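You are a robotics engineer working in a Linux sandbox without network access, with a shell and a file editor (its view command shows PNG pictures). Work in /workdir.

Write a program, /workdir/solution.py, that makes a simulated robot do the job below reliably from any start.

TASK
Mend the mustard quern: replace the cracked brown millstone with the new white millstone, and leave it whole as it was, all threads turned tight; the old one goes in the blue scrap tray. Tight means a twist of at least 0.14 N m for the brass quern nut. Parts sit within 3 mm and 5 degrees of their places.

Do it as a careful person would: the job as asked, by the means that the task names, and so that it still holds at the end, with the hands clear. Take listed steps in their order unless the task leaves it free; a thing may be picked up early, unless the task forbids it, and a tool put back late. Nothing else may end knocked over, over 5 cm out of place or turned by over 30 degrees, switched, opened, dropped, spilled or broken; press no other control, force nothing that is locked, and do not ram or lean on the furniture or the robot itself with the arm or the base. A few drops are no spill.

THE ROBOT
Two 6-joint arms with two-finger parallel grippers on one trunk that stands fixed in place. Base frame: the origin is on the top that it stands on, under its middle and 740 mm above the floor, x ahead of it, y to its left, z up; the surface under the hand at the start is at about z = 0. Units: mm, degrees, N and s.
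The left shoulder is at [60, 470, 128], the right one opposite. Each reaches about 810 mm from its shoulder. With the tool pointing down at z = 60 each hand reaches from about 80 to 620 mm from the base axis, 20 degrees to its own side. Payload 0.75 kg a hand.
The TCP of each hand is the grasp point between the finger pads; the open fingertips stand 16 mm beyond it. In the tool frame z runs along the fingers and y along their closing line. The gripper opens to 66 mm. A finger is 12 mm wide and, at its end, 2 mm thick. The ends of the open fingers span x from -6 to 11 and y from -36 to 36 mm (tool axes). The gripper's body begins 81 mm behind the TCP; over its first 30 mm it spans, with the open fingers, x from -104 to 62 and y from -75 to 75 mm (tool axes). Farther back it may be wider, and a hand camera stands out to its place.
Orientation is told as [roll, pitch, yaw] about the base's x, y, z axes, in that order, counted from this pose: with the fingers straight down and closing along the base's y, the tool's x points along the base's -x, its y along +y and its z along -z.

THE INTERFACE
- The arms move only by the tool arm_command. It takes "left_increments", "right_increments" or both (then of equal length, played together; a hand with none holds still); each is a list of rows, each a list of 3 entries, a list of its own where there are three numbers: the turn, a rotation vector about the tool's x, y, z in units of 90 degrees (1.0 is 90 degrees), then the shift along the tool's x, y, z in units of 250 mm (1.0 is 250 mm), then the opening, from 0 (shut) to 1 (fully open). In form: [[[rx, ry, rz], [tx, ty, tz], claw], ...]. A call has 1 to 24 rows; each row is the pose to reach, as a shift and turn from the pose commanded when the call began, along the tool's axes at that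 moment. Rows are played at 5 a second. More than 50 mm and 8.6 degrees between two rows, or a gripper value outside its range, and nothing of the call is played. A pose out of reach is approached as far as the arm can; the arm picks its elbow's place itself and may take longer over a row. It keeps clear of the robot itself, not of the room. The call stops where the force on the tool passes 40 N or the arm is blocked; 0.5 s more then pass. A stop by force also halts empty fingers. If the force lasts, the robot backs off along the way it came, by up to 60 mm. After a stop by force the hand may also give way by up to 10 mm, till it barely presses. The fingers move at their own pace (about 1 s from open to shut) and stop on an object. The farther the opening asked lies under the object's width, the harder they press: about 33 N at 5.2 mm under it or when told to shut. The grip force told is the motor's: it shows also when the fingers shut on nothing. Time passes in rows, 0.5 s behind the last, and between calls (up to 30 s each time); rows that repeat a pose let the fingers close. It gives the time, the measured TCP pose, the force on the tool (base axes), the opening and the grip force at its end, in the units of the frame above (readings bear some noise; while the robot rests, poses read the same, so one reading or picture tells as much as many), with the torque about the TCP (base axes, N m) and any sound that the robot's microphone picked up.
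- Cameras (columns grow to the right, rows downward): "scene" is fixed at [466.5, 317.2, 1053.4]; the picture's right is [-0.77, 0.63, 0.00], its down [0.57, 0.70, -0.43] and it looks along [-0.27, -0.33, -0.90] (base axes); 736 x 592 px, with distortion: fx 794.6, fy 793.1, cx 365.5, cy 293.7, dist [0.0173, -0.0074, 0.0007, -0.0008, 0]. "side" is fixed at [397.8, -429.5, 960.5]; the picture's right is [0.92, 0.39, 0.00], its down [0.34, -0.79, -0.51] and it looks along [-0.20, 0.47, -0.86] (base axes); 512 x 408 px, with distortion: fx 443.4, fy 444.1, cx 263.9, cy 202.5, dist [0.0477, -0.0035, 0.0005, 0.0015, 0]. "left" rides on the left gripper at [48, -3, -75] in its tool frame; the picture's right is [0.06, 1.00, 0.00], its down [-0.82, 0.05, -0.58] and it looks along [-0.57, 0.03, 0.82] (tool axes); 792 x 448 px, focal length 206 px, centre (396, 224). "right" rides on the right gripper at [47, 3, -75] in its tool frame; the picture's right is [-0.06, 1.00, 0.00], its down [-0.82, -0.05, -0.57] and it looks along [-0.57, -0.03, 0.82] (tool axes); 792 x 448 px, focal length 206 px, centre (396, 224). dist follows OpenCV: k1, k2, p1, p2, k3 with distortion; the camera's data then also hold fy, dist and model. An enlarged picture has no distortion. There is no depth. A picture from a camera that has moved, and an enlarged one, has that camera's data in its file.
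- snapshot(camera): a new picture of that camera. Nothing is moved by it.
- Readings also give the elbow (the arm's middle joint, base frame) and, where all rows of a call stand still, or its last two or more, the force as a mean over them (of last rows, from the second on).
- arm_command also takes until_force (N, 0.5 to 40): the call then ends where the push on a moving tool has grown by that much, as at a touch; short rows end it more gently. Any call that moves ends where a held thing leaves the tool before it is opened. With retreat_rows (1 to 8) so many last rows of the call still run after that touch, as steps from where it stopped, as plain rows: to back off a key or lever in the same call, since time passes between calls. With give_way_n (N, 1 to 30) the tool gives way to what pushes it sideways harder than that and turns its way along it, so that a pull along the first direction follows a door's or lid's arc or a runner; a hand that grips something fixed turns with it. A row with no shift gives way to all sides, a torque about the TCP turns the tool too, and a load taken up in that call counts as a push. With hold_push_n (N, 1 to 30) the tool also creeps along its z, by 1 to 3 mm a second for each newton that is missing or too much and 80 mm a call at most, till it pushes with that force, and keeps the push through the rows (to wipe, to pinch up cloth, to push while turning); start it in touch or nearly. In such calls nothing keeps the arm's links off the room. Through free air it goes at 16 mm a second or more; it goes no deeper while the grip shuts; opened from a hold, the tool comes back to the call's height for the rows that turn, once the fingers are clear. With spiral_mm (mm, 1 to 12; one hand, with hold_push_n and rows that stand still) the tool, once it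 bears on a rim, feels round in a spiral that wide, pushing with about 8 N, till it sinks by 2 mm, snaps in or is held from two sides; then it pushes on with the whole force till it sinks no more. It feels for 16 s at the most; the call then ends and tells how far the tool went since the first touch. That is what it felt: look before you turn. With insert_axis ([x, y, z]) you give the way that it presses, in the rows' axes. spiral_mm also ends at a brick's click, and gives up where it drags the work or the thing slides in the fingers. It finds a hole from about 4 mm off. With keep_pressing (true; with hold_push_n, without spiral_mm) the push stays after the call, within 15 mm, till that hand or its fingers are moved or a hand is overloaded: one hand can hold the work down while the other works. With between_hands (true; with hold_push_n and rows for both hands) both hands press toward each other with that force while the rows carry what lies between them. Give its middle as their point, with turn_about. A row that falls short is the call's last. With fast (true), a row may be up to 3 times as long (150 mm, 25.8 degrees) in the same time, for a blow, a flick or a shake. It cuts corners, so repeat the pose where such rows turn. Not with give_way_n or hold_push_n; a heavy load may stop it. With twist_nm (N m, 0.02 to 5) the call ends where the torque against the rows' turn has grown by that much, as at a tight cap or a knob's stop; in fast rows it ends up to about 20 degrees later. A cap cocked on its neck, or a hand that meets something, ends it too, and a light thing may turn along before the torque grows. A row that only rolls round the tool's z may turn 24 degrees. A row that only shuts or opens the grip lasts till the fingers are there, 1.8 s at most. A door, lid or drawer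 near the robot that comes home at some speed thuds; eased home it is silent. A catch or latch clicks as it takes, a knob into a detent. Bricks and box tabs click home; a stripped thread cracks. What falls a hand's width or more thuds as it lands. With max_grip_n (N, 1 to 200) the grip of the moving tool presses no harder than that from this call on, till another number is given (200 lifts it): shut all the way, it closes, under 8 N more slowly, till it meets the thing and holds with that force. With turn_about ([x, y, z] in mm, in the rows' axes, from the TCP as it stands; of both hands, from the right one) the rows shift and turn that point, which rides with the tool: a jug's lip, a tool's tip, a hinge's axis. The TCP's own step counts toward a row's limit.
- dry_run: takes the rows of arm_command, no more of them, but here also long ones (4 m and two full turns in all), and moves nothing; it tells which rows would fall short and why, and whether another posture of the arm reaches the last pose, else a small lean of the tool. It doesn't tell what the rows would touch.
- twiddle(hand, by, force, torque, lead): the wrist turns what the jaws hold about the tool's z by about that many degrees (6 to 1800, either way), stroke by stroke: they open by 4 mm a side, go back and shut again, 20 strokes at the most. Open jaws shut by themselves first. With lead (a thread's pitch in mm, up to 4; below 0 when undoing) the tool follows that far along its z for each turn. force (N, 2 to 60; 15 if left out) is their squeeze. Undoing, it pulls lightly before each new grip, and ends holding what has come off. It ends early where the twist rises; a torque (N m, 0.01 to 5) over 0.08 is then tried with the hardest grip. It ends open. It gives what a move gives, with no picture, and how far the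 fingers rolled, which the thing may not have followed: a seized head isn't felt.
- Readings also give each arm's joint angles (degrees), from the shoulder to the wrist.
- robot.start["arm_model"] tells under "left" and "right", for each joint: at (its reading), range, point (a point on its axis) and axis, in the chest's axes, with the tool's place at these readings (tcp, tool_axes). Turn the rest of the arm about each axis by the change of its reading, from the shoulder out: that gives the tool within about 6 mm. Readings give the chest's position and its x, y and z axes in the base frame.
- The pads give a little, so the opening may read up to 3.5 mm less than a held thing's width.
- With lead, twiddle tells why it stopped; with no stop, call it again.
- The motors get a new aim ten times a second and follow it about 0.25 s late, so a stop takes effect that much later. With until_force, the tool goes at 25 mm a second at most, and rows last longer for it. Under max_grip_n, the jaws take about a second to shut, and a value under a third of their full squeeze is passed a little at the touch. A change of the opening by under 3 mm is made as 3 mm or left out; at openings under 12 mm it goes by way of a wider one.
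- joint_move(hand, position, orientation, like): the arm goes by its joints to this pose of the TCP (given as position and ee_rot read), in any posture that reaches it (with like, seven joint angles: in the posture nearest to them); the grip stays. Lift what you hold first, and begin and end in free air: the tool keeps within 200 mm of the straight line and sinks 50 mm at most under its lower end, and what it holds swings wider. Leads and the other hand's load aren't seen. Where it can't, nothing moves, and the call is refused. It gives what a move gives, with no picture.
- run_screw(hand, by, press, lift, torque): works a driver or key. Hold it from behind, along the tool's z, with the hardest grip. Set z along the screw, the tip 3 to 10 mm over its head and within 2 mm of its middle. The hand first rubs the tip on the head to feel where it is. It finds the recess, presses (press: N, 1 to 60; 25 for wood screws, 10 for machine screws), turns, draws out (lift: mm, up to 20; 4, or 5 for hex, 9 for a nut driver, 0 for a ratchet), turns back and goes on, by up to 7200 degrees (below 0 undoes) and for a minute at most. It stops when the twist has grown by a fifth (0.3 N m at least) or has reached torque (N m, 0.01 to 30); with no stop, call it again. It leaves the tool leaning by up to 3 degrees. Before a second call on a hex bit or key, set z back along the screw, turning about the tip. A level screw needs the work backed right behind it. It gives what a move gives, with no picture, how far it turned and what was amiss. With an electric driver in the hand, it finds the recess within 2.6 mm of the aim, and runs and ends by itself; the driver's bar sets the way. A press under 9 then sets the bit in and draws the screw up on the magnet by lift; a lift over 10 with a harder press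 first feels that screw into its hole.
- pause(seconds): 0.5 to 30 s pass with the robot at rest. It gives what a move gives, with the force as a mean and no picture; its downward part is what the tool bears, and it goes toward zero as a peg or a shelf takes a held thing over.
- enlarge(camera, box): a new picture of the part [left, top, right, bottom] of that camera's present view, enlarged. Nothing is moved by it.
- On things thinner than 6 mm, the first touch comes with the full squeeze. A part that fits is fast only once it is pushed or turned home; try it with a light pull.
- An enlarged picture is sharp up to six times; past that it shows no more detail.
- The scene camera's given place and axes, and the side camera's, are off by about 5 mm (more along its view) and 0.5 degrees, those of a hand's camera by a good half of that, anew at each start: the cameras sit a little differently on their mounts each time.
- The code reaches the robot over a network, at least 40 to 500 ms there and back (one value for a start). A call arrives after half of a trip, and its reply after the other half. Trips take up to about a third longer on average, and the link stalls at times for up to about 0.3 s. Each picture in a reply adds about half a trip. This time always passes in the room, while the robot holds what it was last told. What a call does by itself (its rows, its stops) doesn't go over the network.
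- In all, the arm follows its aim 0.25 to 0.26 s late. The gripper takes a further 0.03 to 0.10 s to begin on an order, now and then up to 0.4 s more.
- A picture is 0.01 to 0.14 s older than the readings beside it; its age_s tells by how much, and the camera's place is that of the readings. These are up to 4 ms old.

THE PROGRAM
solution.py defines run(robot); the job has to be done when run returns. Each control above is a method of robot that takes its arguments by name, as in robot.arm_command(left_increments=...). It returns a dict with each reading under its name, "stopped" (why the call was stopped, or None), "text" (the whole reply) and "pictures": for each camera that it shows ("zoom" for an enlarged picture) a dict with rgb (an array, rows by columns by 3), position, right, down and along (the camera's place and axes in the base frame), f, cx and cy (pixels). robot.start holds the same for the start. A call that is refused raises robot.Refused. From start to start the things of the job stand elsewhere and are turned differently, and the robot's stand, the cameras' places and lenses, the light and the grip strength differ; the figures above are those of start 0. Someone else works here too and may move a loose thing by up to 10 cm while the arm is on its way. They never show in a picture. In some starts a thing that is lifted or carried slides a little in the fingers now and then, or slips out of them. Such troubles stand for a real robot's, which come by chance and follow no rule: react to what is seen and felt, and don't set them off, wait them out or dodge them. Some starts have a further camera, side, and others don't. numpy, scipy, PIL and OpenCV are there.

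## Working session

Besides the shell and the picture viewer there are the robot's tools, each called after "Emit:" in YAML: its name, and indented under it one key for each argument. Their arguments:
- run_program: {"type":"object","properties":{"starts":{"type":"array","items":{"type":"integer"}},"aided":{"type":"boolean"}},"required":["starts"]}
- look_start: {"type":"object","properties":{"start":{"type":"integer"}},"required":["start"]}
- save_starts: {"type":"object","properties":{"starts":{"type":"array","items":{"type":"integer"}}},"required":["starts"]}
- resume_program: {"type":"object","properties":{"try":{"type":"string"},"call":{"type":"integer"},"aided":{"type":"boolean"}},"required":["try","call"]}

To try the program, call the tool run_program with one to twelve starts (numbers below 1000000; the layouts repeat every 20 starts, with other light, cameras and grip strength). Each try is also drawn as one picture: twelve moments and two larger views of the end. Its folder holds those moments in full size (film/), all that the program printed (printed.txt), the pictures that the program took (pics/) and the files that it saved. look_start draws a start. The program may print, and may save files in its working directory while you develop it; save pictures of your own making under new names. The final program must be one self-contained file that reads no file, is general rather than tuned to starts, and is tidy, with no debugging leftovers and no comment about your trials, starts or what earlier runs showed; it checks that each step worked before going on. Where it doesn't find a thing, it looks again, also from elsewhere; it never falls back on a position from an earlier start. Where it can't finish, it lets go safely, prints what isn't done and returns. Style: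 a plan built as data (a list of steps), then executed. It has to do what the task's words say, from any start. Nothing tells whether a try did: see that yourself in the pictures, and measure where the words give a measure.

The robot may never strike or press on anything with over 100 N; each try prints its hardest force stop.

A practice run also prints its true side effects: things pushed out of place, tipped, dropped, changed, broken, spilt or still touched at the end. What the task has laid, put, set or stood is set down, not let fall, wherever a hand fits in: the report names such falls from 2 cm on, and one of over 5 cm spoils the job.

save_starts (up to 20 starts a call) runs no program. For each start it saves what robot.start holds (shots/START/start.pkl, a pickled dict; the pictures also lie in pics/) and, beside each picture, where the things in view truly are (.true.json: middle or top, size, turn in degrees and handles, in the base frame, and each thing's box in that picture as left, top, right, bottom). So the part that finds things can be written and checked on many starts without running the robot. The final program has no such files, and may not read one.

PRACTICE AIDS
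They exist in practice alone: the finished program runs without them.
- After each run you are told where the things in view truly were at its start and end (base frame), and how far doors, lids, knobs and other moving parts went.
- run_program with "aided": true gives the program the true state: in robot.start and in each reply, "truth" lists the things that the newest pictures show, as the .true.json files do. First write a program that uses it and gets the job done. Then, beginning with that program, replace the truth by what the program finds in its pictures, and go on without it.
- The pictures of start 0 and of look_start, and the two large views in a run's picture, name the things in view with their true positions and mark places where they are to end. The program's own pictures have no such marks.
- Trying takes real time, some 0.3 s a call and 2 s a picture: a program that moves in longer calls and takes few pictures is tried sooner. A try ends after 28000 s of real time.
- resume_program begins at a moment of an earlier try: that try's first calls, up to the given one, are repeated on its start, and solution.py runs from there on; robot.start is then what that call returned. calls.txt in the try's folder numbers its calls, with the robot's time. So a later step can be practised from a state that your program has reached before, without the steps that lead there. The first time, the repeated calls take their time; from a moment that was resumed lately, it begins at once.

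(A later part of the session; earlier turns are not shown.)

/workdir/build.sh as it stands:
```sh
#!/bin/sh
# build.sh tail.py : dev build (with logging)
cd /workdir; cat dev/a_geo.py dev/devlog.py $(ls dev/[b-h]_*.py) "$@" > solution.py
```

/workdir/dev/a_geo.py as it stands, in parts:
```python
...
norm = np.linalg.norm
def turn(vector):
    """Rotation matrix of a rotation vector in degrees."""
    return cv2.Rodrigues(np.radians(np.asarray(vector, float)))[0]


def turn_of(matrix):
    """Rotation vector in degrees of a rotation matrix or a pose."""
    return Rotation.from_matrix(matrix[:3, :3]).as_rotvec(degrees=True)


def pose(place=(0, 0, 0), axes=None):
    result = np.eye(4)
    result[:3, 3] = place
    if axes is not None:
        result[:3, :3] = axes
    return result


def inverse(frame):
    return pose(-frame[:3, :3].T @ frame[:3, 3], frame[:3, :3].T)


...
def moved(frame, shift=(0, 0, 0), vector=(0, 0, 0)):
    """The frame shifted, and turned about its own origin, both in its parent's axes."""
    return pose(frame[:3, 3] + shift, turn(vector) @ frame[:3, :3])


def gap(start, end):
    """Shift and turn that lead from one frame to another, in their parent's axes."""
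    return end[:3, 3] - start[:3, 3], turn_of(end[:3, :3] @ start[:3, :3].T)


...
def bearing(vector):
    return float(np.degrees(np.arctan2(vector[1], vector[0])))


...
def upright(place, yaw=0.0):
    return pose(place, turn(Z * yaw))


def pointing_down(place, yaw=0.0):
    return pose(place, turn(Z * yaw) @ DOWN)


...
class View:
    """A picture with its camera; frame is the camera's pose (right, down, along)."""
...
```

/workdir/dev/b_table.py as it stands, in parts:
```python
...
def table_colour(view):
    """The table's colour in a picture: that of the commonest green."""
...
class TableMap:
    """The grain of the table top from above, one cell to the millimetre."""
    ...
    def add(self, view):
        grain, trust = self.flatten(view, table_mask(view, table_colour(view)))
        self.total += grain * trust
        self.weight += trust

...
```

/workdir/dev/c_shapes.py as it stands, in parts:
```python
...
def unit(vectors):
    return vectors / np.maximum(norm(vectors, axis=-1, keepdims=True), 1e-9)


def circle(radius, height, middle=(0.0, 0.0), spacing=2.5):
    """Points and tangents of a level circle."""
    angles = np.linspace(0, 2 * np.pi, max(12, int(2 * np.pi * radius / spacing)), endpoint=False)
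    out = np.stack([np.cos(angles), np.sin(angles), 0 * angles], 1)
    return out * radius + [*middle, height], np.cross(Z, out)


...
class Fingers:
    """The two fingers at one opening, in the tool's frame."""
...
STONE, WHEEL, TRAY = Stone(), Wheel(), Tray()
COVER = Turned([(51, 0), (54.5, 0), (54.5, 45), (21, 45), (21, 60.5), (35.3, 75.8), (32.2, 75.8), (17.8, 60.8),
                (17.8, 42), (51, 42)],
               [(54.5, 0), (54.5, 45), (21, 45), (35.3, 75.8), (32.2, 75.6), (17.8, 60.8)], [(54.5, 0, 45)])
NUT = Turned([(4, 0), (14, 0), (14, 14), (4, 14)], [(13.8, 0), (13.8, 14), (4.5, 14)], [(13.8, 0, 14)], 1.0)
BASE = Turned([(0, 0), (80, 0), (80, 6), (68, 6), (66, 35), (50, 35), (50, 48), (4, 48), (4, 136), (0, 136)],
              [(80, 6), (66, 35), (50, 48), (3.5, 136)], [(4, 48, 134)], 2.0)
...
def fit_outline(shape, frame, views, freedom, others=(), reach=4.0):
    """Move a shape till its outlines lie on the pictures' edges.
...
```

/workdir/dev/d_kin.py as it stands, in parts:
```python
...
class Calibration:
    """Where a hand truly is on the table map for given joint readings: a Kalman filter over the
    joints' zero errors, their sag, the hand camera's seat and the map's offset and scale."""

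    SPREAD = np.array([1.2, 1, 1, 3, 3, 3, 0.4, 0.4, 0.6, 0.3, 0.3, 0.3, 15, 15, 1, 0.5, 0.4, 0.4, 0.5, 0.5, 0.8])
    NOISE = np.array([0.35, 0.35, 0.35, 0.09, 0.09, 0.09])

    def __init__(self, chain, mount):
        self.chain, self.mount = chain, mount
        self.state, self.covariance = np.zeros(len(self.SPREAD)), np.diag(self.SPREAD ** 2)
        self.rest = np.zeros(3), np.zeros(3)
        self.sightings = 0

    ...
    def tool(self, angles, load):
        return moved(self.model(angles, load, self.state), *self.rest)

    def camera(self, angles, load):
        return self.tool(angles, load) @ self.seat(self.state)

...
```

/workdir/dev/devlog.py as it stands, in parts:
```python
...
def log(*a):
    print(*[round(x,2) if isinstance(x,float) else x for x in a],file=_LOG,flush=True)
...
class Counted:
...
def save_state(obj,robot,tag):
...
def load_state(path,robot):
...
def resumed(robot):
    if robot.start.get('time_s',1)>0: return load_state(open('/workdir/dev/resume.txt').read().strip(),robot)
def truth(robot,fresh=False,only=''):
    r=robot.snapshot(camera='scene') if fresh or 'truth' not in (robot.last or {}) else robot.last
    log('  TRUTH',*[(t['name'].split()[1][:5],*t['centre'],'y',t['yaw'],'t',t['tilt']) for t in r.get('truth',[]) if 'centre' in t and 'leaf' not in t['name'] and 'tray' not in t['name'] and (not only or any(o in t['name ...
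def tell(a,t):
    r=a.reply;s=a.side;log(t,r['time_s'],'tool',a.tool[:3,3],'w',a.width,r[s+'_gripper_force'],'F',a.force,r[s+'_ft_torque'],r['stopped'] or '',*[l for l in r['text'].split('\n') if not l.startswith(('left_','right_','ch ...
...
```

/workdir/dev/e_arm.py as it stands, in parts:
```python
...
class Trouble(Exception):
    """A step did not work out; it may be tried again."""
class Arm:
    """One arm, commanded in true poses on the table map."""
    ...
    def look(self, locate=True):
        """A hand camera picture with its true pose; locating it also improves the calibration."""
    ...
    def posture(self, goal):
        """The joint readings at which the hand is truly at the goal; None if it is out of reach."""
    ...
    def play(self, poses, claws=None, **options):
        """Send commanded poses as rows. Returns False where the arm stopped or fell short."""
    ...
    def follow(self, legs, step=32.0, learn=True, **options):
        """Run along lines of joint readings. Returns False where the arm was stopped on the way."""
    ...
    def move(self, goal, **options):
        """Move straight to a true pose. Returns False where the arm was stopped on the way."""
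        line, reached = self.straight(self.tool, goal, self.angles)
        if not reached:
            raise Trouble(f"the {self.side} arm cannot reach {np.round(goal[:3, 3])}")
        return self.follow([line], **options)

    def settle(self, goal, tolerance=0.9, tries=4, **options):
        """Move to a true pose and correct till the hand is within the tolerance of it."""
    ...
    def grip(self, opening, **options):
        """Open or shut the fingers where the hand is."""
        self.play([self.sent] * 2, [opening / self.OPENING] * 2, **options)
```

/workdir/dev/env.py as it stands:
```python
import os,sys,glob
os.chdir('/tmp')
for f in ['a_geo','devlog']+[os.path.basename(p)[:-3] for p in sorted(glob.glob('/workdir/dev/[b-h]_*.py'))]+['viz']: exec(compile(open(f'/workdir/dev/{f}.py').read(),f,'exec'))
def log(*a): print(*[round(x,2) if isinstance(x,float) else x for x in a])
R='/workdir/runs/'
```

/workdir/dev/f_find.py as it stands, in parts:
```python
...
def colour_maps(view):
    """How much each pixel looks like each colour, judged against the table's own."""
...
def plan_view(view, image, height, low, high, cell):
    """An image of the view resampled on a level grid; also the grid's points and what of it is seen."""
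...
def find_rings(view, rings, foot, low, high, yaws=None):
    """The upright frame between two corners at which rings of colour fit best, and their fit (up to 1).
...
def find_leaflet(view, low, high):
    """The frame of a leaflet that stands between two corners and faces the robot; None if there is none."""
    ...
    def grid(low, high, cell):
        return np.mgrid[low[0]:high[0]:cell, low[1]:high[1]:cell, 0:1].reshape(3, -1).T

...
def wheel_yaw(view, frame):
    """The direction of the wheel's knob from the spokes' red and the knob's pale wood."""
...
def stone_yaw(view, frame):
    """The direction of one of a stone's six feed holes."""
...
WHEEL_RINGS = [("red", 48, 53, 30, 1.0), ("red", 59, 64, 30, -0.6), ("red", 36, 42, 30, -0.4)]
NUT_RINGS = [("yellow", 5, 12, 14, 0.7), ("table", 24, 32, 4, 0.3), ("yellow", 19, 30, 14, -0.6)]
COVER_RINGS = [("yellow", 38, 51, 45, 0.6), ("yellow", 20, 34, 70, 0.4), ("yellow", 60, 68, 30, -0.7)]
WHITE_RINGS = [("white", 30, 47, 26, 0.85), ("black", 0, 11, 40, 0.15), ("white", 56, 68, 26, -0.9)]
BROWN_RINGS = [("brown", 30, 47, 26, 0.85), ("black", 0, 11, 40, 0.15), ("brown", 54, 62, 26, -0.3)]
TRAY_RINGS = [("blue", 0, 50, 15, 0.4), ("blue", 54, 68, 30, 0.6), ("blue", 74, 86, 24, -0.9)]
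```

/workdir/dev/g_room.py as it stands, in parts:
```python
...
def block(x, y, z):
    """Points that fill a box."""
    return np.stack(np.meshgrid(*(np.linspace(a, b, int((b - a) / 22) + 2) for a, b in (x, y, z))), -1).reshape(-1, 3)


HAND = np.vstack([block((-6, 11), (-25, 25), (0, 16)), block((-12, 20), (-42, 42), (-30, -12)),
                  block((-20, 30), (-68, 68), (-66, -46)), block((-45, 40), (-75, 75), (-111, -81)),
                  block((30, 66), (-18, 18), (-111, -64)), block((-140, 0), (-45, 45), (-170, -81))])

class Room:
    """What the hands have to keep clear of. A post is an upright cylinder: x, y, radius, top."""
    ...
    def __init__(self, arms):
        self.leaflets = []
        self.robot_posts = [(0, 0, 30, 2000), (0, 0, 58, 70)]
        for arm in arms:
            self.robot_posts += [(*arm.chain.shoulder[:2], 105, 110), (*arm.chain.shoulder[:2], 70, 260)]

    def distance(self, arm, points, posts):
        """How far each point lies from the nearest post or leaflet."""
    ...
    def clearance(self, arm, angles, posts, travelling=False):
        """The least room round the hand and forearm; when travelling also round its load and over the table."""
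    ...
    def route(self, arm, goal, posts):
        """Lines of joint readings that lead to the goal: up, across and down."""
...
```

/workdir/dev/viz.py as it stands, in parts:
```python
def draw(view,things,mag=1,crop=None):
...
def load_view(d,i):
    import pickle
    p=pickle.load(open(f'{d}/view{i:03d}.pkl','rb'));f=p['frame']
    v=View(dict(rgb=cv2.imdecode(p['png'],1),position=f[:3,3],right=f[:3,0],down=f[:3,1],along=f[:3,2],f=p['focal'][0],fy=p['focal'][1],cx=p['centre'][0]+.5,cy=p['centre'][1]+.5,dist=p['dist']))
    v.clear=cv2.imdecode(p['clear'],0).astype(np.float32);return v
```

View /tmp/m.png

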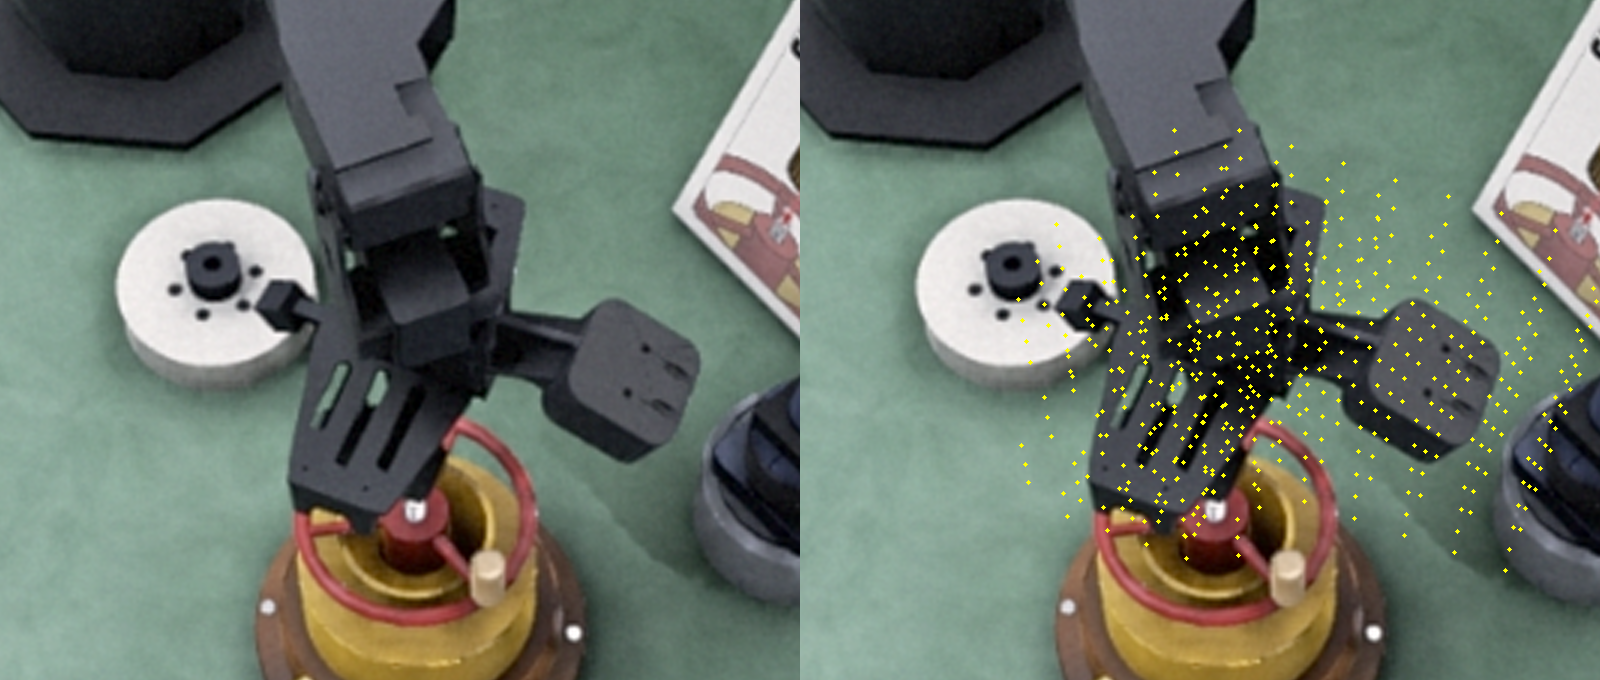

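```bash
cd /workdir; python3 - <<'E'
p='/workdir/dev/g_room.py';s=open(p).read()
s=s.replace('block((-45, 40), (-75, 75), (-111, -81))','block((-25, 32), (-75, 75), (-111, -81))').replace('block((-140, 0), (-45, 45), (-170, -81))','block((-122, 0), (-32, 32), (-160, -81))').replace('block((30, 66), (-18, 18)','block((30, 64), (-14, 14)')
s=s.replace('(0, 0, 30, 2000), (0, 0, 58, 70)','(0, 0, 34, 2000), (0, 0, 62, 70)')
open(p,'w').write(s)
p='/workdir/dev/d_kin.py';s=open(p).read()
s=s.replace('0.3, 0.3, 0.3, 15, 15, 1,','0.3, 0.3, 0.3, 7, 7, 1,').replace('[1.2, 1, 1, 3','[1.5, 1, 1, 3')
open(p,'w').write(s)
E
cat > dev/h_job.py <<'E'


# ---------------------------------------------------------------- the parts

class Part:
    """A loose thing: what it looks like, how it is held, and where it is.

    seat: the height of its foot on the quern; entry: the height of its foot where it meets what guides it there;
    holds: tool poses in its own frame; openings: of the fingers to come, to hold, and as read while holding;
    period: the turn after which it looks the same; load: its weight, in millstones.
    """

    def __init__(self, name, shape, rings, least, seat=0.0, entry=0.0, holds=(), openings=(0, 0, 0), period=0.0, load=0.0):
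        self.name, self.shape, self.rings, self.least = name, shape, rings, least
        self.seat, self.entry, self.holds, self.period, self.load = seat, entry, holds, period, load
        self.opening, self.squeeze, self.width = openings
        self.hull = np.vstack([circle(shape.radius, height, spacing=20)[0] for height in (0, shape.height)])
        self.frame, self.foot, self.mounted = None, 0.0, False

    @property
    def place(self):
        return self.frame[:3, 3]

    @property
    def post(self):
        return (*self.place[:2], self.shape.radius, self.place[2] + self.shape.height)


def holds_from_above(height, yaws=range(0, 360, 15), offset=0.0):
    return [pointing_down(Z * height, yaw) @ pose(-offset * X) for yaw in yaws]


def make_parts():
    hub = dict(seat=48, entry=SPINDLE, holds=holds_from_above(44.5, offset=1.5), openings=(48, 0, 27.5), period=60, load=1)
    return {
        "nut": Part("brass nut", NUT, NUT_RINGS, 0.55, 126, SPINDLE, holds_from_above(18.5), (40, 0, 26), load=0.15),
        "wheel": Part("hand wheel", WHEEL, WHEEL_RINGS, 0.35, 90, SPINDLE, holds_from_above(35, (60, 180, 300), 0.5),
                      (44, 0, 27.5), 360, 0.3),
        "cover": Part("cover", COVER, COVER_RINGS, 0.55, 35, 74, holds_from_above(72, offset=2.5), (15, 66, 24.5), load=0.5),
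        "old stone": Part("cracked millstone", STONE, BROWN_RINGS, 0.55, **hub),
        "new stone": Part("white millstone", STONE, WHITE_RINGS, 0.55, **hub),
        "tray": Part("scrap tray", TRAY, TRAY_RINGS, 0.45),
    }


SPINDLE, PITCH = 136.0, 1.25
REACH = np.array([-150.0, -480.0]), np.array([540.0, 480.0])


class Workshop:
    """The robot, and what it knows about the table and the things on it."""

    HOVER, CRUISE = 50.0, 320.0

    def __init__(self, robot):
        self.robot, self.table, self.parts = robot, TableMap(), make_parts()
        self.arms = [Arm(robot, side, self.table) for side in ("left", "right")]
        self.room = Room(self.arms)
        self.scene = self.bare = self.quern = None
        self.seats, self.resting = {}, set()

    # ---- what is where

    def holder(self, part):
        return next((arm for arm in self.arms if arm.part is part), None)

    def standing(self, but=None):
        return [part for part in self.parts.values() if part is not but and part.frame is not None and not self.holder(part)]

    def posts(self, but=None, quern=True):
        """The things on the table as posts; with quern=False, without the quern and what is on it."""
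        posts = [part.post for part in self.standing(but) if quern or not part.mounted]
        if quern and self.quern is not None:
            posts += [(*self.quern[:2, 3], radius, top) for radius, top in ((82, 35), (105, 28), (51, 48), (5, SPINDLE))]
        return posts

    def neighbours(self, part):
        """The shapes that may hide some of a part."""
        near = [(other.shape, other.frame) for other in self.standing(part) if norm(other.place - part.place) < 170]
        return near + [(BASE, self.quern)] if self.quern is not None else near

    def picture(self, camera="scene", box=None):
        if box is None:
            return View(self.robot.snapshot(camera=camera)["pictures"][camera])
        return View(self.robot.enlarge(camera=camera, box=box)["pictures"]["zoom"])

    def spot(self, part, view, span=None):
        """Look for a part by its colours, near its last place or everywhere. Returns its frame or None."""
        low, high = REACH if span is None else (part.place[:2] - span, part.place[:2] + span)
        frame, score = find_rings(view, part.rings, part.foot, low, high, range(0, 180, 12) if part.shape is TRAY else None)
        log('  spot', part.name, frame[:3, 3], score)  # DEV
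        return frame if score > part.least else None

    def glance(self):
        """Follow the loose things in a new picture of the scene camera."""
        view = self.picture()
        for part in self.standing():
            frame = None if part.mounted else self.spot(part, view, 130)
            if frame is not None and norm(frame[:3, 3] - part.place) > 12:
                part.frame = frame if part.shape is TRAY else moved(part.frame, frame[:3, 3] - part.place)

    def turned_as_seen(self, part, view, frame):
        if part.shape is WHEEL:
            angles, knobs = wheel_yaw(view, frame)
            log('  knob', angles, knobs)  # DEV
            return upright(frame[:3, 3], angles[np.argmax(knobs)])
        if part.shape is STONE:
            return upright(frame[:3, 3], stone_yaw(view, frame))
        return frame

    def examine(self, arm, part):
        """Measure a standing part with the hand camera. Returns whether it was seen."""
        view = arm.look()
        frame = part.frame if part.mounted else self.spot(part, view, 130)
        if frame is None:
            return False
        spin = 5 if part.period or part.shape is TRAY else 0
        if not spin:
            frame = moved(part.frame, frame[:3, 3] - part.place)
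        frame = self.turned_as_seen(part, view, frame)
        frame, share = fit_outline(part.shape, frame, [view], [5, 5, 0.5, 0, 0, spin], self.neighbours(part), 6)
        log('  examine', part.name, frame[:3, 3], bearing(frame[:3, 0]), share)  # DEV
        if share > 0.6:
            part.frame = frame
        return share > 0.6

    def search(self, part):
        """Find a part that is not where it was: with the arms aside, then from above with the hands."""
        for arm in self.arms:
            self.rest(arm)
        frame = self.spot(part, self.picture())
        if frame is None:
            raise Trouble(f"the {part.name} is nowhere to be seen")
        part.frame = frame

    # ---- getting about

    def rest(self, arm):
        if arm.side not in self.resting:
            self.go(arm, pointing_down([330, arm.sign * 440, self.CRUISE]))
            self.resting.add(arm.side)

    def go(self, arm, goal):
        """Travel to a pose, with the other arm out of the way."""
        self.resting.discard(arm.side)
        for other in self.arms:
            if other is not arm and other.side not in self.resting and self.bare is not None:
                self.resting.add(arm.side)
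                self.rest(other)
                self.resting.discard(arm.side)
        arrived = arm.follow(self.room.route(arm, goal, self.posts()))
        self.check_grip(arm)
        if not arrived:
            raise Trouble(f"the {arm.side} arm was stopped on its way")

    def rise_from(self, part, frame):
        """How far a part has to be lifted from a place before it is free."""
        on_quern = norm(frame[:2, 3] - self.quern[:2, 3]) < 10
        return max(self.HOVER, SPINDLE + 15 - frame[2, 3]) if on_quern else self.HOVER

    def ease(self, arm, part, frame, hold):
        on_quern = norm(frame[:2, 3] - self.quern[:2, 3]) < 10
        return self.room.ease(arm, frame @ hold, self.rise_from(part, frame), self.posts(part, not on_quern))

    def best(self, arm, part, frames, holds):
        """The easiest of some frames of a part and holds on it, as (ease, frame, hold); None if none will do."""
        found = [(self.ease(arm, part, frame, hold), frame, hold) for frame in frames for hold in holds]
        return max((entry for entry in found if entry[0] is not None), key=lambda entry: entry[0], default=None)

    # ---- holding

    def check_grip(self, arm):
        part = arm.part
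        if part and abs(arm.width - part.width) > 5:
            part.frame, part.foot, arm.part = upright((arm.tool @ arm.in_hand)[:3, 3] * [1, 1, 0]), 0.0, None
            raise Trouble(f"the {part.name} slipped out of the fingers")

    def measure_in_hand(self, arm):
        """See how the part sits in the fingers."""
        self.check_grip(arm)
        part, view = arm.part, arm.look()
        frame, share = fit_outline(part.shape, arm.tool @ arm.in_hand, [view], [3, 3, 4, 4, 4, 4 if part.period else 0], reach=5)
        log('  in hand', part.name, (inverse(arm.tool) @ frame)[:3, 3], turn_of(frame @ inverse(upright((0, 0, 0), bearing(frame[:3, 0])))), share)  # DEV
        if share > 0.6:
            arm.in_hand = inverse(arm.tool) @ frame
        return share > 0.6

    def takers(self, part, goals):
        """The arms and holds with which a part can be put at one of the goals, with their ease."""
        found = [(self.best(arm, part, goals, [hold]), arm, hold) for arm in self.arms for hold in part.holds[::2 if len(part.holds) > 3 else 1]]
        return [(best[0], arm, hold) for best, arm, hold in found if best]

    def choose_hold(self, part, goals):
        """The arm and hold for picking a part up, if possible such that it can go straight to a goal."""
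        both = [(self.ease(arm, part, part.frame, hold), there, arm, hold) for there, arm, hold in self.takers(part, goals)]
        found = [(here + there, arm, hold) for here, there, arm, hold in both if here is not None]
        if not found:
            bests = [(self.best(arm, part, [part.frame], part.holds), arm) for arm in self.arms]
            found = [(best[0], arm, best[2]) for best, arm in bests if best]
        if not found:
            raise Trouble(f"no hand can get at the {part.name}")
        return max(found, key=lambda entry: entry[0] + 15 * (entry[1].side not in self.resting))[1:]

    def approach(self, part, goals):
        """Bring an open hand over a part, following it if it has been moved. Returns the arm and the hold."""
        for _ in range(5):
            arm, hold = self.choose_hold(part, goals)
            aim = part.frame @ hold
            arm.claw = part.opening / arm.OPENING
            self.go(arm, moved(aim, self.HOVER * Z))
            if not self.examine(arm, part):
                self.search(part)
                continue
            hold = min(part.holds, key=lambda hold: norm(gap(aim, part.frame @ hold)[1]))
            shift, vector = gap(aim, part.frame @ hold)
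            if norm(shift) < 25 and norm(vector) < 12 and arm.calibration.sightings > 2:
                return arm, hold
        raise Trouble(f"the hand did not get to the {part.name}")

    def reach_for(self, arm, part, hold):
        """Lower the open fingers round a part, and see that it is still there."""
        for height, tolerance in ((20, 1.5), (0, 1.0)):
            before = part.frame
            if not arm.settle(moved(part.frame @ hold, height * Z), tolerance, 2):
                raise Trouble(f"the hand met something at the {part.name}")
            frame, share = fit_outline(part.shape, before, [arm.look(height > 0)], [2, 2, 0.5, 0, 0, 3 if part.period else 0],
                                       self.neighbours(part))
            log('  reach', part.name, frame[:3, 3], share)  # DEV
            if share < 0.55 or norm(gap(before, frame)[0]) > 3.5:
                raise Trouble(f"the {part.name} has been moved")
            part.frame = frame

    def lift(self, arm, part):
        """Lift the part that the fingers have shut on till it is free."""
        arm.part, arm.in_hand = part, inverse(arm.tool) @ part.frame
        rise, part.mounted = self.rise_from(part, part.frame), False
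        lifted = arm.move(moved(arm.tool, min(rise, 25) * Z if rise == self.HOVER else rise * Z), step=18)
        self.check_grip(arm)
        if not lifted or not self.measure_in_hand(arm):
            raise Trouble(f"the {part.name} did not come up as it should")

    def pick(self, part, goals):
        arm, hold = self.approach(part, goals)
        self.reach_for(arm, part, hold)
        arm.grip(part.squeeze)
        tell(arm, 'gripped'); truth(self.robot)  # DEV
        if abs(arm.width - part.width) > 4:
            arm.grip(part.opening)
            raise Trouble(f"the fingers missed the {part.name}")
        self.lift(arm, part)
        return arm

    def let_go(self, arm, mounted=False):
        part = arm.part
        frame = arm.tool @ arm.in_hand
        tell(arm, 'letting go'); truth(self.robot)  # DEV
        arm.grip(part.opening)
        part.frame = upright([*frame[:2, 3], part.foot], bearing(frame[:3, 0]))
        arm.part, part.mounted = None, mounted
        arm.move(moved(arm.tool, self.HOVER * Z), step=18)

    def set_down(self, arm, goal):
        """Put the held part on a level surface."""
        part = arm.part
        self.go(arm, moved(goal, 25 * Z) @ inverse(arm.in_hand))
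        self.measure_in_hand(arm)
        arm.move(moved(goal, 5 * Z) @ inverse(arm.in_hand), step=12)
        self.check_grip(arm)
        arm.move(moved(goal, -2 * Z) @ inverse(arm.in_hand), learn=False)
        self.check_grip(arm)
        if (arm.tool @ arm.in_hand)[2, 3] > goal[2, 3] + 4:
            raise Trouble(f"something is under the {part.name}")
        part.foot = goal[2, 3]
        self.let_go(arm)
        self.examine(arm, part)

    def lay_aside(self, arm, goals):
        """Put the held part on a free spot from which a hand can take it to one of the goals."""
        part, hold = arm.part, inverse(arm.in_hand)
        self.glance()
        spots = self.bare[0][self.bare[1] > part.shape.radius + 10]
        room = self.room.distance(arm, spots + 5 * Z, self.posts()) - part.shape.radius
        cost = norm((spots - arm.tool[:3, 3])[:, :2], axis=1) + 2.5 * np.maximum(0, 80 - room)
        takers = self.takers(part, goals)
        for index in np.argsort(np.where(room > 20, cost, np.inf))[:int((room > 20).sum())]:
            near = [entry for entry in takers if norm(spots[index] - entry[1].chain.shoulder) < entry[1].chain.reach - 25]
            if not near or norm(spots[index] - arm.chain.shoulder) > arm.chain.reach - 25:
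                continue
            found = [(self.ease(arm, part, frame, hold), frame) for frame in (upright(spots[index], yaw) for yaw in range(0, 360, 30))]
            for ease, frame in sorted((entry for entry in found if entry[0] is not None), key=lambda entry: -entry[0]):
                if ease > 10 and any(self.ease(taker, part, frame, other) is not None for _, taker, other in near):
                    log('  spot chosen', frame[:3, 3], room[index], ease)  # DEV
                    return self.set_down(arm, frame)
        raise Trouble(f"there is no free spot for the {part.name}")

    def bring(self, part, goals):
        """Get a part into a hand that can take it to one of the goals. Returns the arm and that goal."""
        for _ in range(3):
            arm = self.holder(part) or self.pick(part, goals)
            best = self.best(arm, part, goals, [inverse(arm.in_hand)])
            if best:
                return arm, best[1]
            self.lay_aside(arm, goals)
        raise Trouble(f"no hand can take the {part.name} to its place")

    def seats_of(self, part):
        """The frames in which a part sits on the quern as it should."""
        yaw = self.seats.get(part.shape, 0.0)
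        return [upright([*self.quern[:2, 3], part.seat], yaw + extra) for extra in np.arange(0, 360, part.period or 45)]

    # ---- the nut

    def swing(self, arm, height):
        """The widest range of yaws through which a hand can roll over the spindle."""
        place, posts = [*self.quern[:2, 3], height], self.posts(quern=False)
        middle = bearing(self.quern[:3, 3] - arm.chain.shoulder)
        runs, run = [], []
        for yaw in middle + np.arange(-150, 151, 10):
            angles = arm.posture(pointing_down(place, yaw))
            run = run + [yaw] if angles is not None and self.room.clearance(arm, angles, posts) > 14 else []
            runs.append(run)
        run = max(runs, key=len)
        if len(run) < 7:
            return None
        spare = max(0, run[-1] - run[0] - 220) / 2
        return run[0] + spare, run[-1] - spare

    def turner(self):
        """The arm that turns the nut best, and its range of yaws."""
        found = [(self.swing(arm, SPINDLE + self.HOVER + 20), arm) for arm in self.arms]
        found = [(norm(self.quern[:3, 3] - arm.chain.shoulder), arm, *yaws) for yaws, arm in found if yaws]
        if not found:
            raise Trouble("no hand can turn the nut")
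        return min(found, key=lambda entry: entry[0])[1:]

    # ---- the steps of the plan

    def look_over(self):
        """Map the table and find the quern, the new stone, the tray and the leaflet."""
        for arm in self.arms:
            arm.move(moved(arm.tool, max(2, self.CRUISE - arm.tool[2, 3]) * Z))
            self.rest(arm)
        self.scene = scene = self.picture()
        width, height = (int(size) // 2 for size in scene.size)
        for left in (0, width):
            for top in (0, height):
                self.table.add(self.picture(box=[left, top, left + width, top + height]))
        found = [find_leaflet(scene, *zone) for zone in (([-350, -400], [-80, 400]), ([330, -400], [750, 400]))]
        self.room.leaflets = [frame for frame in found if frame is not None]
        bare, points, _ = plan_view(scene, colour_maps(scene)["table"], 0, *REACH, 4.0)
        room = 4 * cv2.distanceTransform(np.pad(bare > 0.5, 1).astype(np.uint8), cv2.DIST_L2, 5)[1:-1, 1:-1]
        self.bare = points[::5, ::5].reshape(-1, 3), room[::5, ::5].ravel()
        wheel = self.parts["wheel"]
        wheel.foot = wheel.seat
        for name in ("wheel", "new stone", "tray"):
            self.parts[name].frame = self.spot(self.parts[name], scene)
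        if wheel.frame is None:
            self.search(wheel)
        self.quern = upright(wheel.place * [1, 1, 0])
        for name in ("nut", "wheel", "cover", "old stone"):
            part = self.parts[name]
            part.frame, part.foot, part.mounted = moved(self.quern, part.seat * Z), part.seat, True
        for name in ("new stone", "tray"):
            if self.parts[name].frame is None:
                self.search(self.parts[name])

    def measure_quern(self):
        """Calibrate the working arm and measure the spindle's place and the wheel's turn from two sides."""
        arm, first, last = self.turner()
        nut, wheel, cover = (self.parts[name] for name in ("nut", "wheel", "cover"))
        inward = unit((arm.chain.shoulder - self.quern[:3, 3]) * [1, 1, 0])
        arm.claw, views = 44 / arm.OPENING, []
        for back, height, yaw in ((130, 240, (first + last) / 2), (0, 215, last), (0, 190, (first + last) / 2), (0, 185, first)):
            self.go(arm, pointing_down(self.quern[:3, 3] + back * inward + height * Z, yaw))
            views.append(arm.look())
        if arm.calibration.sightings < 3:
            raise Trouble("the hand camera cannot make out the table")
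        top, share = fit_outline(NUT, nut.frame, views[1:], [5, 5, 1, 0, 0, 0], reach=7)
        frame = self.turned_as_seen(wheel, views[2], upright([*top[:2, 3], wheel.seat]))
        frame, other = fit_outline(WHEEL, frame, views[1:], [1, 1, 1, 0, 0, 4], [(NUT, top)])
        log('  quern', top[:3, 3], share, frame[:3, 3], bearing(frame[:3, 0]), other, first, last)  # DEV
        if min(share, other) < 0.55:
            raise Trouble("the quern does not look as it should")
        self.quern, self.seats[WHEEL] = upright([*top[:2, 3], 0]), bearing(frame[:3, 0])
        for part in self.standing():
            if part.mounted:
                part.frame = moved(self.quern, part.seat * Z)
        wheel.frame = frame

    def undo(self, nut):
        """Unscrew the nut stroke by stroke, till a light pull lifts it."""
        arm, first, last = self.turner()
        arm.claw = 36 / arm.OPENING
        self.go(arm, pointing_down(nut.place + (18.5 + 25) * Z, first))
        rolls = [pose(axes=turn(-Z * angle)) for angle in np.linspace(0, last - first, int((last - first) / 22) + 2)]
        for _ in range(int(3600 / (last - first))):
            arm.settle(pointing_down(nut.place + 19 * Z, first), 1.3, 2)
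            home = arm.sent
            arm.play([home @ roll for roll in rolls], [0] * len(rolls))
            if abs(arm.width - nut.width) > 4:
                raise Trouble("the fingers missed the nut")
            nut.frame = moved(nut.frame, PITCH * (last - first) / 360 * 0.95 * Z)
            held, in_hand = arm.tool, inverse(arm.tool) @ nut.frame
            arm.play([moved(home @ rolls[-1], 8 * Z)] * 2)
            tell(arm, 'pulled'); truth(self.robot, only='nut wheel')  # DEV
            if arm.tool[2, 3] > held[2, 3] + 3:
                nut.frame = arm.tool @ in_hand
                return self.lift(arm, nut)
            arm.play([home @ rolls[-1]] + [home @ roll for roll in rolls[::-1]], [0] + [36 / arm.OPENING] * len(rolls))
        raise Trouble("the nut does not come off")

    def take_off(self, part):
        """Take a part off the quern and lay it on the table."""
        arm = self.holder(part)
        if arm or part.mounted:
            self.lay_aside(arm or self.pick(part, self.seats_of(part)), self.seats_of(part))

    def scrap(self, stone):
        """Take the old stone off and set it in the tray."""
        tray = self.parts["tray"]
        if stone.mounted:
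            arm, _ = self.approach(stone, [stone.frame])
            self.seats[STONE] = bearing(stone.frame[:3, 0])
        for _ in range(4):
            self.glance()
            arm, goal = self.bring(stone, [upright(tray.place + TRAY.FLOOR * Z, yaw) for yaw in range(0, 360, 45)])
            self.go(arm, moved(goal, 70 * Z) @ inverse(arm.in_hand))
            if not self.examine(arm, tray):
                self.search(tray)
            elif norm((tray.place - goal[:3, 3])[:2]) < 20:
                return self.set_down(arm, upright([*tray.place[:2], TRAY.FLOOR], bearing(goal[:3, 0])))
        raise Trouble("the tray does not stay where it is")

    def slide_on(self, part):
        """Bring a part over the spindle and lower it till it has met its guide."""
        arm, seat = self.bring(part, self.seats_of(part))

        def tool_at(height):
            return moved(seat, (height - part.seat) * Z) @ inverse(arm.in_hand)

        self.go(arm, tool_at(SPINDLE + 13))
        self.measure_in_hand(arm)
        arm.settle(tool_at(part.entry + 4), 0.6, 6, step=14)
        self.check_grip(arm)
        tell(arm, 'over'); truth(self.robot)  # DEV
        return arm, tool_at

    def mount(self, part):
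        """Slide a part down the spindle onto its seat."""
        arm, tool_at = self.slide_on(part)
        arm.move(tool_at(part.entry - 7), learn=False)
        tell(arm, 'entered'); truth(self.robot)  # DEV
        if (arm.tool @ arm.in_hand)[2, 3] > part.entry - 3:
            arm.move(tool_at(SPINDLE + 13), learn=False)
            raise Trouble(f"the {part.name} did not go on")
        arm.move(tool_at(part.seat + 5), step=10)
        arm.move(tool_at(part.seat - 2), learn=False)
        self.check_grip(arm)
        part.foot = part.seat
        self.let_go(arm, True)
        self.examine(arm, part)

    def withdraw(self):
        for arm in self.arms:
            self.rest(arm)
E
cat > dev/z_plan.py <<'E'


# ---------------------------------------------------------------- the plan

def make_plan():
    """The job as a list of (what is done, the Workshop's method, the part it is done to)."""
    return [
        ("look over the table", Workshop.look_over, None),
        ("measure the quern", Workshop.measure_quern, None),
        ("unscrew the nut", Workshop.undo, "nut"),
        ("lay the nut aside", Workshop.take_off, "nut"),
        ("take the hand wheel off", Workshop.take_off, "wheel"),
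        ("take the cover off", Workshop.take_off, "cover"),
        ("put the cracked millstone in the scrap tray", Workshop.scrap, "old stone"),
        ("put the white millstone on", Workshop.mount, "new stone"),
        ("put the cover back", Workshop.mount, "cover"),
        ("put the hand wheel back", Workshop.mount, "wheel"),
        ("take the hands away", Workshop.withdraw, None),
    ]


def run(robot):
    robot = Counted(robot); state = resumed(robot)  # DEV
    shop, plan = Workshop(robot) if state is None else state[0], make_plan()
    for number, (title, action, name) in enumerate(plan):
        if state and number < state[1]: continue  # DEV
        log('#####', title)  # DEV
        for attempt in range(2):
            try:
                action(shop, *([shop.parts[name]] if name else []))
                break
            except Trouble as trouble:
                log('!!! TROUBLE', trouble)  # DEV
                print(f"{title}: {trouble}")
        else:
            return
        truth(robot); save_state((shop, number + 1), robot, number + 1)  # DEV
E
./build.sh dev/z_plan.py
```

```text
(no output)
```

Emit:
run_program:
  starts: [0]
  aided: true

```text
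start 0: the program ran to its end; ended at 233 s after 99 calls; force stops 0; side effects: none; picture: runs/012_start0/film.png
truly, at the start (base frame, mm): new white millstone middle [147.0, -279.0, 21.0], turned 156.0 degrees; yellow stone cover middle [182.0, -70.0, 73.0], turned 90.0 degrees; red hand wheel middle [182.0, -69.0, 122.0], turned 90.0 degrees; brass quern nut middle [182.0, -70.0, 133.0], turned 90.0 degrees; quern scrap top [233.0, 105.0, 4.0], turned 60.0 degrees
truly, at the end (base frame, mm): new white millstone middle [147.0, -279.0, 21.0], turned 156.0 degrees; yellow stone cover middle [182.0, -70.0, 73.0], turned 90.0 degrees; red hand wheel middle [182.0, -69.0, 122.0], turned 90.0 degrees; brass quern nut middle [358.0, -160.0, 7.0], turned 4.0 degrees; cracked brown millstone middle [182.0, -70.0, 69.0], turned 90.0 degrees; quern scrap top [233.0, 105.0, 4.0], turned 60.0 degrees; blue scrap tray middle [233.0, 105.0, 15.0], turned 60.0 degrees; quern leaflet middle [-166.0, 38.0, 133.0], turned 89.0 degrees
take the hand wheel off: the hand did not get to the hand wheel
take the hand wheel off: the hand did not get to the hand wheel
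```

```bash
cd /workdir; cat > lg.sh <<'E'
#!/bin/sh
# lg.sh run [from-pattern] : compact log
sed -n "/${2:-.}/,\$p" runs/$1/log.txt | grep -Ev "${3:-settle|look (left|right) news|  view|TRUTH|route}" | sed 's/  */ /g' | cut -c1-${W:-190}
E
chmod +x lg.sh; ./lg.sh 012_start0 | head -50
```

```text
##### look over the table
leaflet [-154. 40. 0.] 0.0 0.7743084
leaflet [628. -50. 0.] 180.0 0.31495905
 spot hand wheel [190. -74. 90.] 0.72
 spot white millstone [ 158. -282. 0.] 0.99
 spot scrap tray [240. 104. 0.] 0.97
== STATE 1 call 9
##### measure the quern
seat right [ 1.12 0.1 -1.55] [-1. 0.02 -0.79] 0.88
 knob [ 91.5 211.5 331.5] [0.78 0.26 0.15]
 quern [191. -73.27 125. ] 0.88 [191.16 -72.79 89.42] 90.37 0.74 -38.18 181.82
== STATE 2 call 20
##### unscrew the nut
pulled 52.0 tool [190.27 -72.68 144.03] w 25.0 32.9 F [ 0.6 4.8 -18.4] [0.38, -0.09, -0.04] 
pulled 61.0 tool [189.68 -72.79 145.9 ] w 25.0 33.3 F [ 0.1 3.2 -16.8] [0.4, -0.08, -0.05] 
pulled 70.2 tool [190.51 -72.85 146.82] w 25.2 33.2 F [ 0.6 4.9 -17.8] [0.27, -0.05, -0.07] 
pulled 79.3 tool [190.99 -72.84 147.89] w 25.2 32.7 F [ 1.1 6.5 -18.2] [0.26, -0.04, -0.1] 
pulled 88.5 tool [191. -72.65 148.33] w 25.2 33.1 F [ 0.7 3.8 -16.2] [0.25, -0.09, -0.05] 
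pulled 97.5 tool [191.02 -72.84 149.43] w 25.2 32.5 F [ 0.9 5.1 -18.5] [0.26, -0.1, -0.09] 
pulled 106.8 tool [191.54 -72.82 151.35] w 25.2 33.5 F [ 0.2 3.4 -15.9] [0.17, -0.1, -0.02] 
pulled 115.8 tool [190.98 -72.72 150.61] w 25.2 32.7 F [ -0.3 4. -15. ] [0.32, -0.09, -0.07] 
pulled 125.1 tool [191.56 -72.63 150.92] w 25.2 32.7 F [ 1. 4.1 -16.3] [0.31, -0.03, -0.06] 
pulled 134.4 tool [191.04 -74.12 156.25] w 25.2 33.3 F [-0.7 -0.7 -4. ] [0.15, 0.01, 0.02] 
 in hand brass nut [-1.4 -0.49 20.1 ] [ 0.06 3.26 -0. ] 0.97
== STATE 3 call 63
##### lay the nut aside
 spot white millstone [ 160. -282. 0.] 0.82
 spot scrap tray [240. 104. 0.] 0.97
 spot chosen [ 370. -160. 0.] 79.9 43.6
 in hand brass nut [-1.75 -0.47 21.22] [ 0.47 -0.1 0. ] 1.0
letting go 153.4 tool [ 367.86 -160.85 19.63] w 25.2 32.7 F [-1.8 -1.9 -0.3] [0.05, -0.11, 0.0] 
 spot brass nut [ 366.59 -162.81 0. ] 0.98
 examine brass nut [ 367.06 -161.92 -0.94] -150.03 0.91
== STATE 4 call 72
##### take the hand wheel off
 knob [ 0. 120. 240.] [0.29 0.03 0.29]
 examine hand wheel [191.81 -72.55 89.39] -4.3 0.64
 knob [ 94.5 214.5 334.5] [0.93 0.24 0.09]
 examine hand wheel [191.12 -73.93 89.06] 91.75 0.76
 knob [118.5 238.5 358.5] [0.03 0.29 0.29]
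 examine hand wheel [191.81 -72.5 89.22] -125.58 0.68
 knob [ 96. 216. 336.] [0.16 0.66 0.13]
 examine hand wheel [190.59 -72.7 89.58] -149.51 0.76
 knob [118.5 238.5 358.5] [0.06 0.29 0.29]
 examine hand wheel [190.79 -72.69 89.31] -117.12 0.63
!!! TROUBLE the hand did not get to the hand wheel
 knob [ 87. 207. 327.] [0.11 0.79 0.12]
 examine hand wheel [190.56 -72.91 89.54] -149.64 0.76
 knob [ 0. 120. 240.] [0.29 0.03 0.29]
 examine hand wheel [190.87 -72.63 89.26] -3.8 0.63
```

```bash
cd /workdir; grep -n -E "  view|knob" runs/012_start0/log.txt | sed -n 1,22p | cut -c1-60 | tr '\n' ';'; cat > /tmp/t.py <<'E'
exec(open('/workdir/dev/env.py').read())
ims=[]
v=load_view(R+'012_start0',1);ims.append(draw(v,[])[30:400,160:660])
for i in (8,11):
    v=load_view(R+'012_start0',i);m=colour_maps(v);print(table_colour(v))
    ims.append(cv2.resize(np.hstack([draw(v,[])[60:280,290:520],np.dstack([m['red']*255]*3).astype(np.uint8)[60:280,290:520]]),None,fx=1.2,fy=1.2))
cv2.imwrite('/tmp/m.png',grid(ims,3))
E
python3 /tmp/t.py
```

```text
15:  view 1;18:  view 2;21:  view 3;24:  view 4;25:  knob [ 91.5 211.5 331.5] [0.78 0.26 0.15];63:  view 5;73:  view 6;78:  view 7;86:  view 8;87:  knob [  0. 120. 240.] [0.29 0.03 0.29];91:  view 9;92:  knob [ 94.5 214.5 334.5] [0.93 0.24 0.09];96:  view 10;97:  knob [118.5 238.5 358.5] [0.03 0.29 0.29];101:  view 11;102:  knob [ 96. 216. 336.] [0.16 0.66 0.13];106:  view 12;107:  knob [118.5 238.5 358.5] [0.06 0.29 0.29];112:  view 13;113:  knob [ 87. 207. 327.] [0.11 0.79 0.12];117:  view 14;118:  knob [  0. 120. 240.] [0.29 0.03 0.29];[100.02 130.55 115.04]
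[ 99.24 128.01 112.92]
```

View /tmp/m.png

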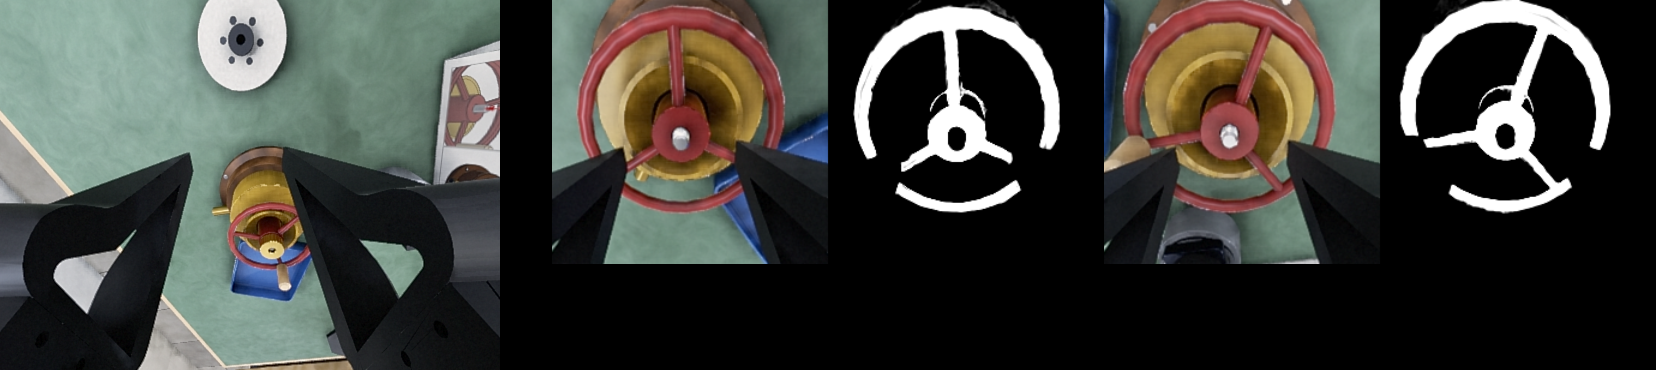

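```bash
cd /workdir; cat > /tmp/t.py <<'E'
exec(open('/workdir/dev/env.py').read())
arms,sc,N,W,C,H=load_state(R+'011_start0/state_coverup.pkl',None)
a=arms['right']
for run,i,w in (('009_start0',1,66),('009_start0',2,66),('009_start0',3,36),('009_start0',4,36),('010_start0',3,44),('010_start0',7,44),('011_start0',2,18),('012_start0',1,44),('012_start0',2,44),('012_start0',3,44),('012_start0',7,40)):
    v=load_view(R+run,i);v.frame=a.nominal_mount;v.clear[:]=1;o=[]
    for rot in (.25,.02):
        f=pose()
        for reach in (7,3): f,s=fit_outline(Fingers(w),f,[v],[4,4,5,rot,rot,rot],reach=reach)
        o+=[f[:3,3],turn_of(f),s]
    log(run,i,w,*o)
E
python3 /tmp/t.py; grep -A1 -E "letting go|in hand" runs/012_start0/log.txt | grep TRUTH | cut -c1-250
```

```text
009_start0 1 66 [ 0.64  0.64 -0.59] [ 0.2  -0.05  0.02] 1.0 [ 0.66  0.68 -0.63] [ 0.01 -0.   -0.01] 1.0
009_start0 2 66 [ 0.64  0.58 -0.49] [ 0.17 -0.15 -0.08] 0.99 [ 0.68  0.65 -0.57] [ 0.01 -0.   -0.01] 1.0
009_start0 3 36 [0.6  0.43 0.06] [-0.07  0.19 -0.26] 0.69 [0.49 0.52 0.2 ] [ 0.    0.   -0.01] 0.71
009_start0 4 36 [ 0.67  0.66 -0.29] [0.16 0.15 0.04] 0.73 [ 0.66  0.64 -0.39] [ 0.  0. -0.] 0.73
010_start0 3 44 [ 1.15  0.02 -1.63] [-1.32 -0.05 -0.93] 0.85 [ 0.95  0.56 -1.18] [ 0.  0. -0.] 0.75
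010_start0 7 44 [ 0.53  0.01 -0.05] [-1.41 -0.09 -0.94] 0.85 [0.37 0.56 0.31] [ 0.    0.01 -0.  ] 0.74
011_start0 2 18 [0.34 0.59 0.7 ] [ 0.1  -0.12 -0.06] 0.71 [0.41 0.6  0.64] [ 0. -0. -0.] 0.71
012_start0 1 44 [ 0.96  0.06 -1.15] [-1.04  0.01 -0.81] 0.87 [ 0.72  0.54 -0.55] [ 0.    0.   -0.01] 0.79
012_start0 2 44 [ 0.7   0.91 -0.25] [0.73 0.3  0.41] 0.77 [ 0.57  0.66 -0.14] [ 0.01  0.01 -0.  ] 0.76
012_start0 3 44 [ 0.91  0.01 -1.03] [-1.18 -0.02 -0.88] 0.85 [ 1.61  0.71 -3.24] [-0.  0. -0.] 0.64
012_start0 7 40 [ 1.07  0.45 -1.18] [-0.16  0.26 -0.26] 0.73 [ 0.92  0.6  -0.98] [ 0.    0.   -0.01] 0.7
  TRUTH ('white', 147.0, -279.0, 21.0, 'y', 156.0, 't', 0) ('stone', 182.0, -70.0, 73.0, 'y', 90.0, 't', 0) ('hand', 182.0, -69.0, 122.0, 'y', 90.0, 't', 0) ('quern', 181.0, -73.0, 171.0, 'y', 153.0, 't', 0) ('brown', 182.0, -70.0, 69.0, 'y', 90.0, '
  TRUTH ('white', 147.0, -279.0, 21.0, 'y', 156.0, 't', 0) ('stone', 182.0, -70.0, 73.0, 'y', 90.0, 't', 0) ('hand', 182.0, -69.0, 122.0, 'y', 90.0, 't', 0) ('quern', 358.0, -160.0, 8.0, 'y', 4.0, 't', 3)
```

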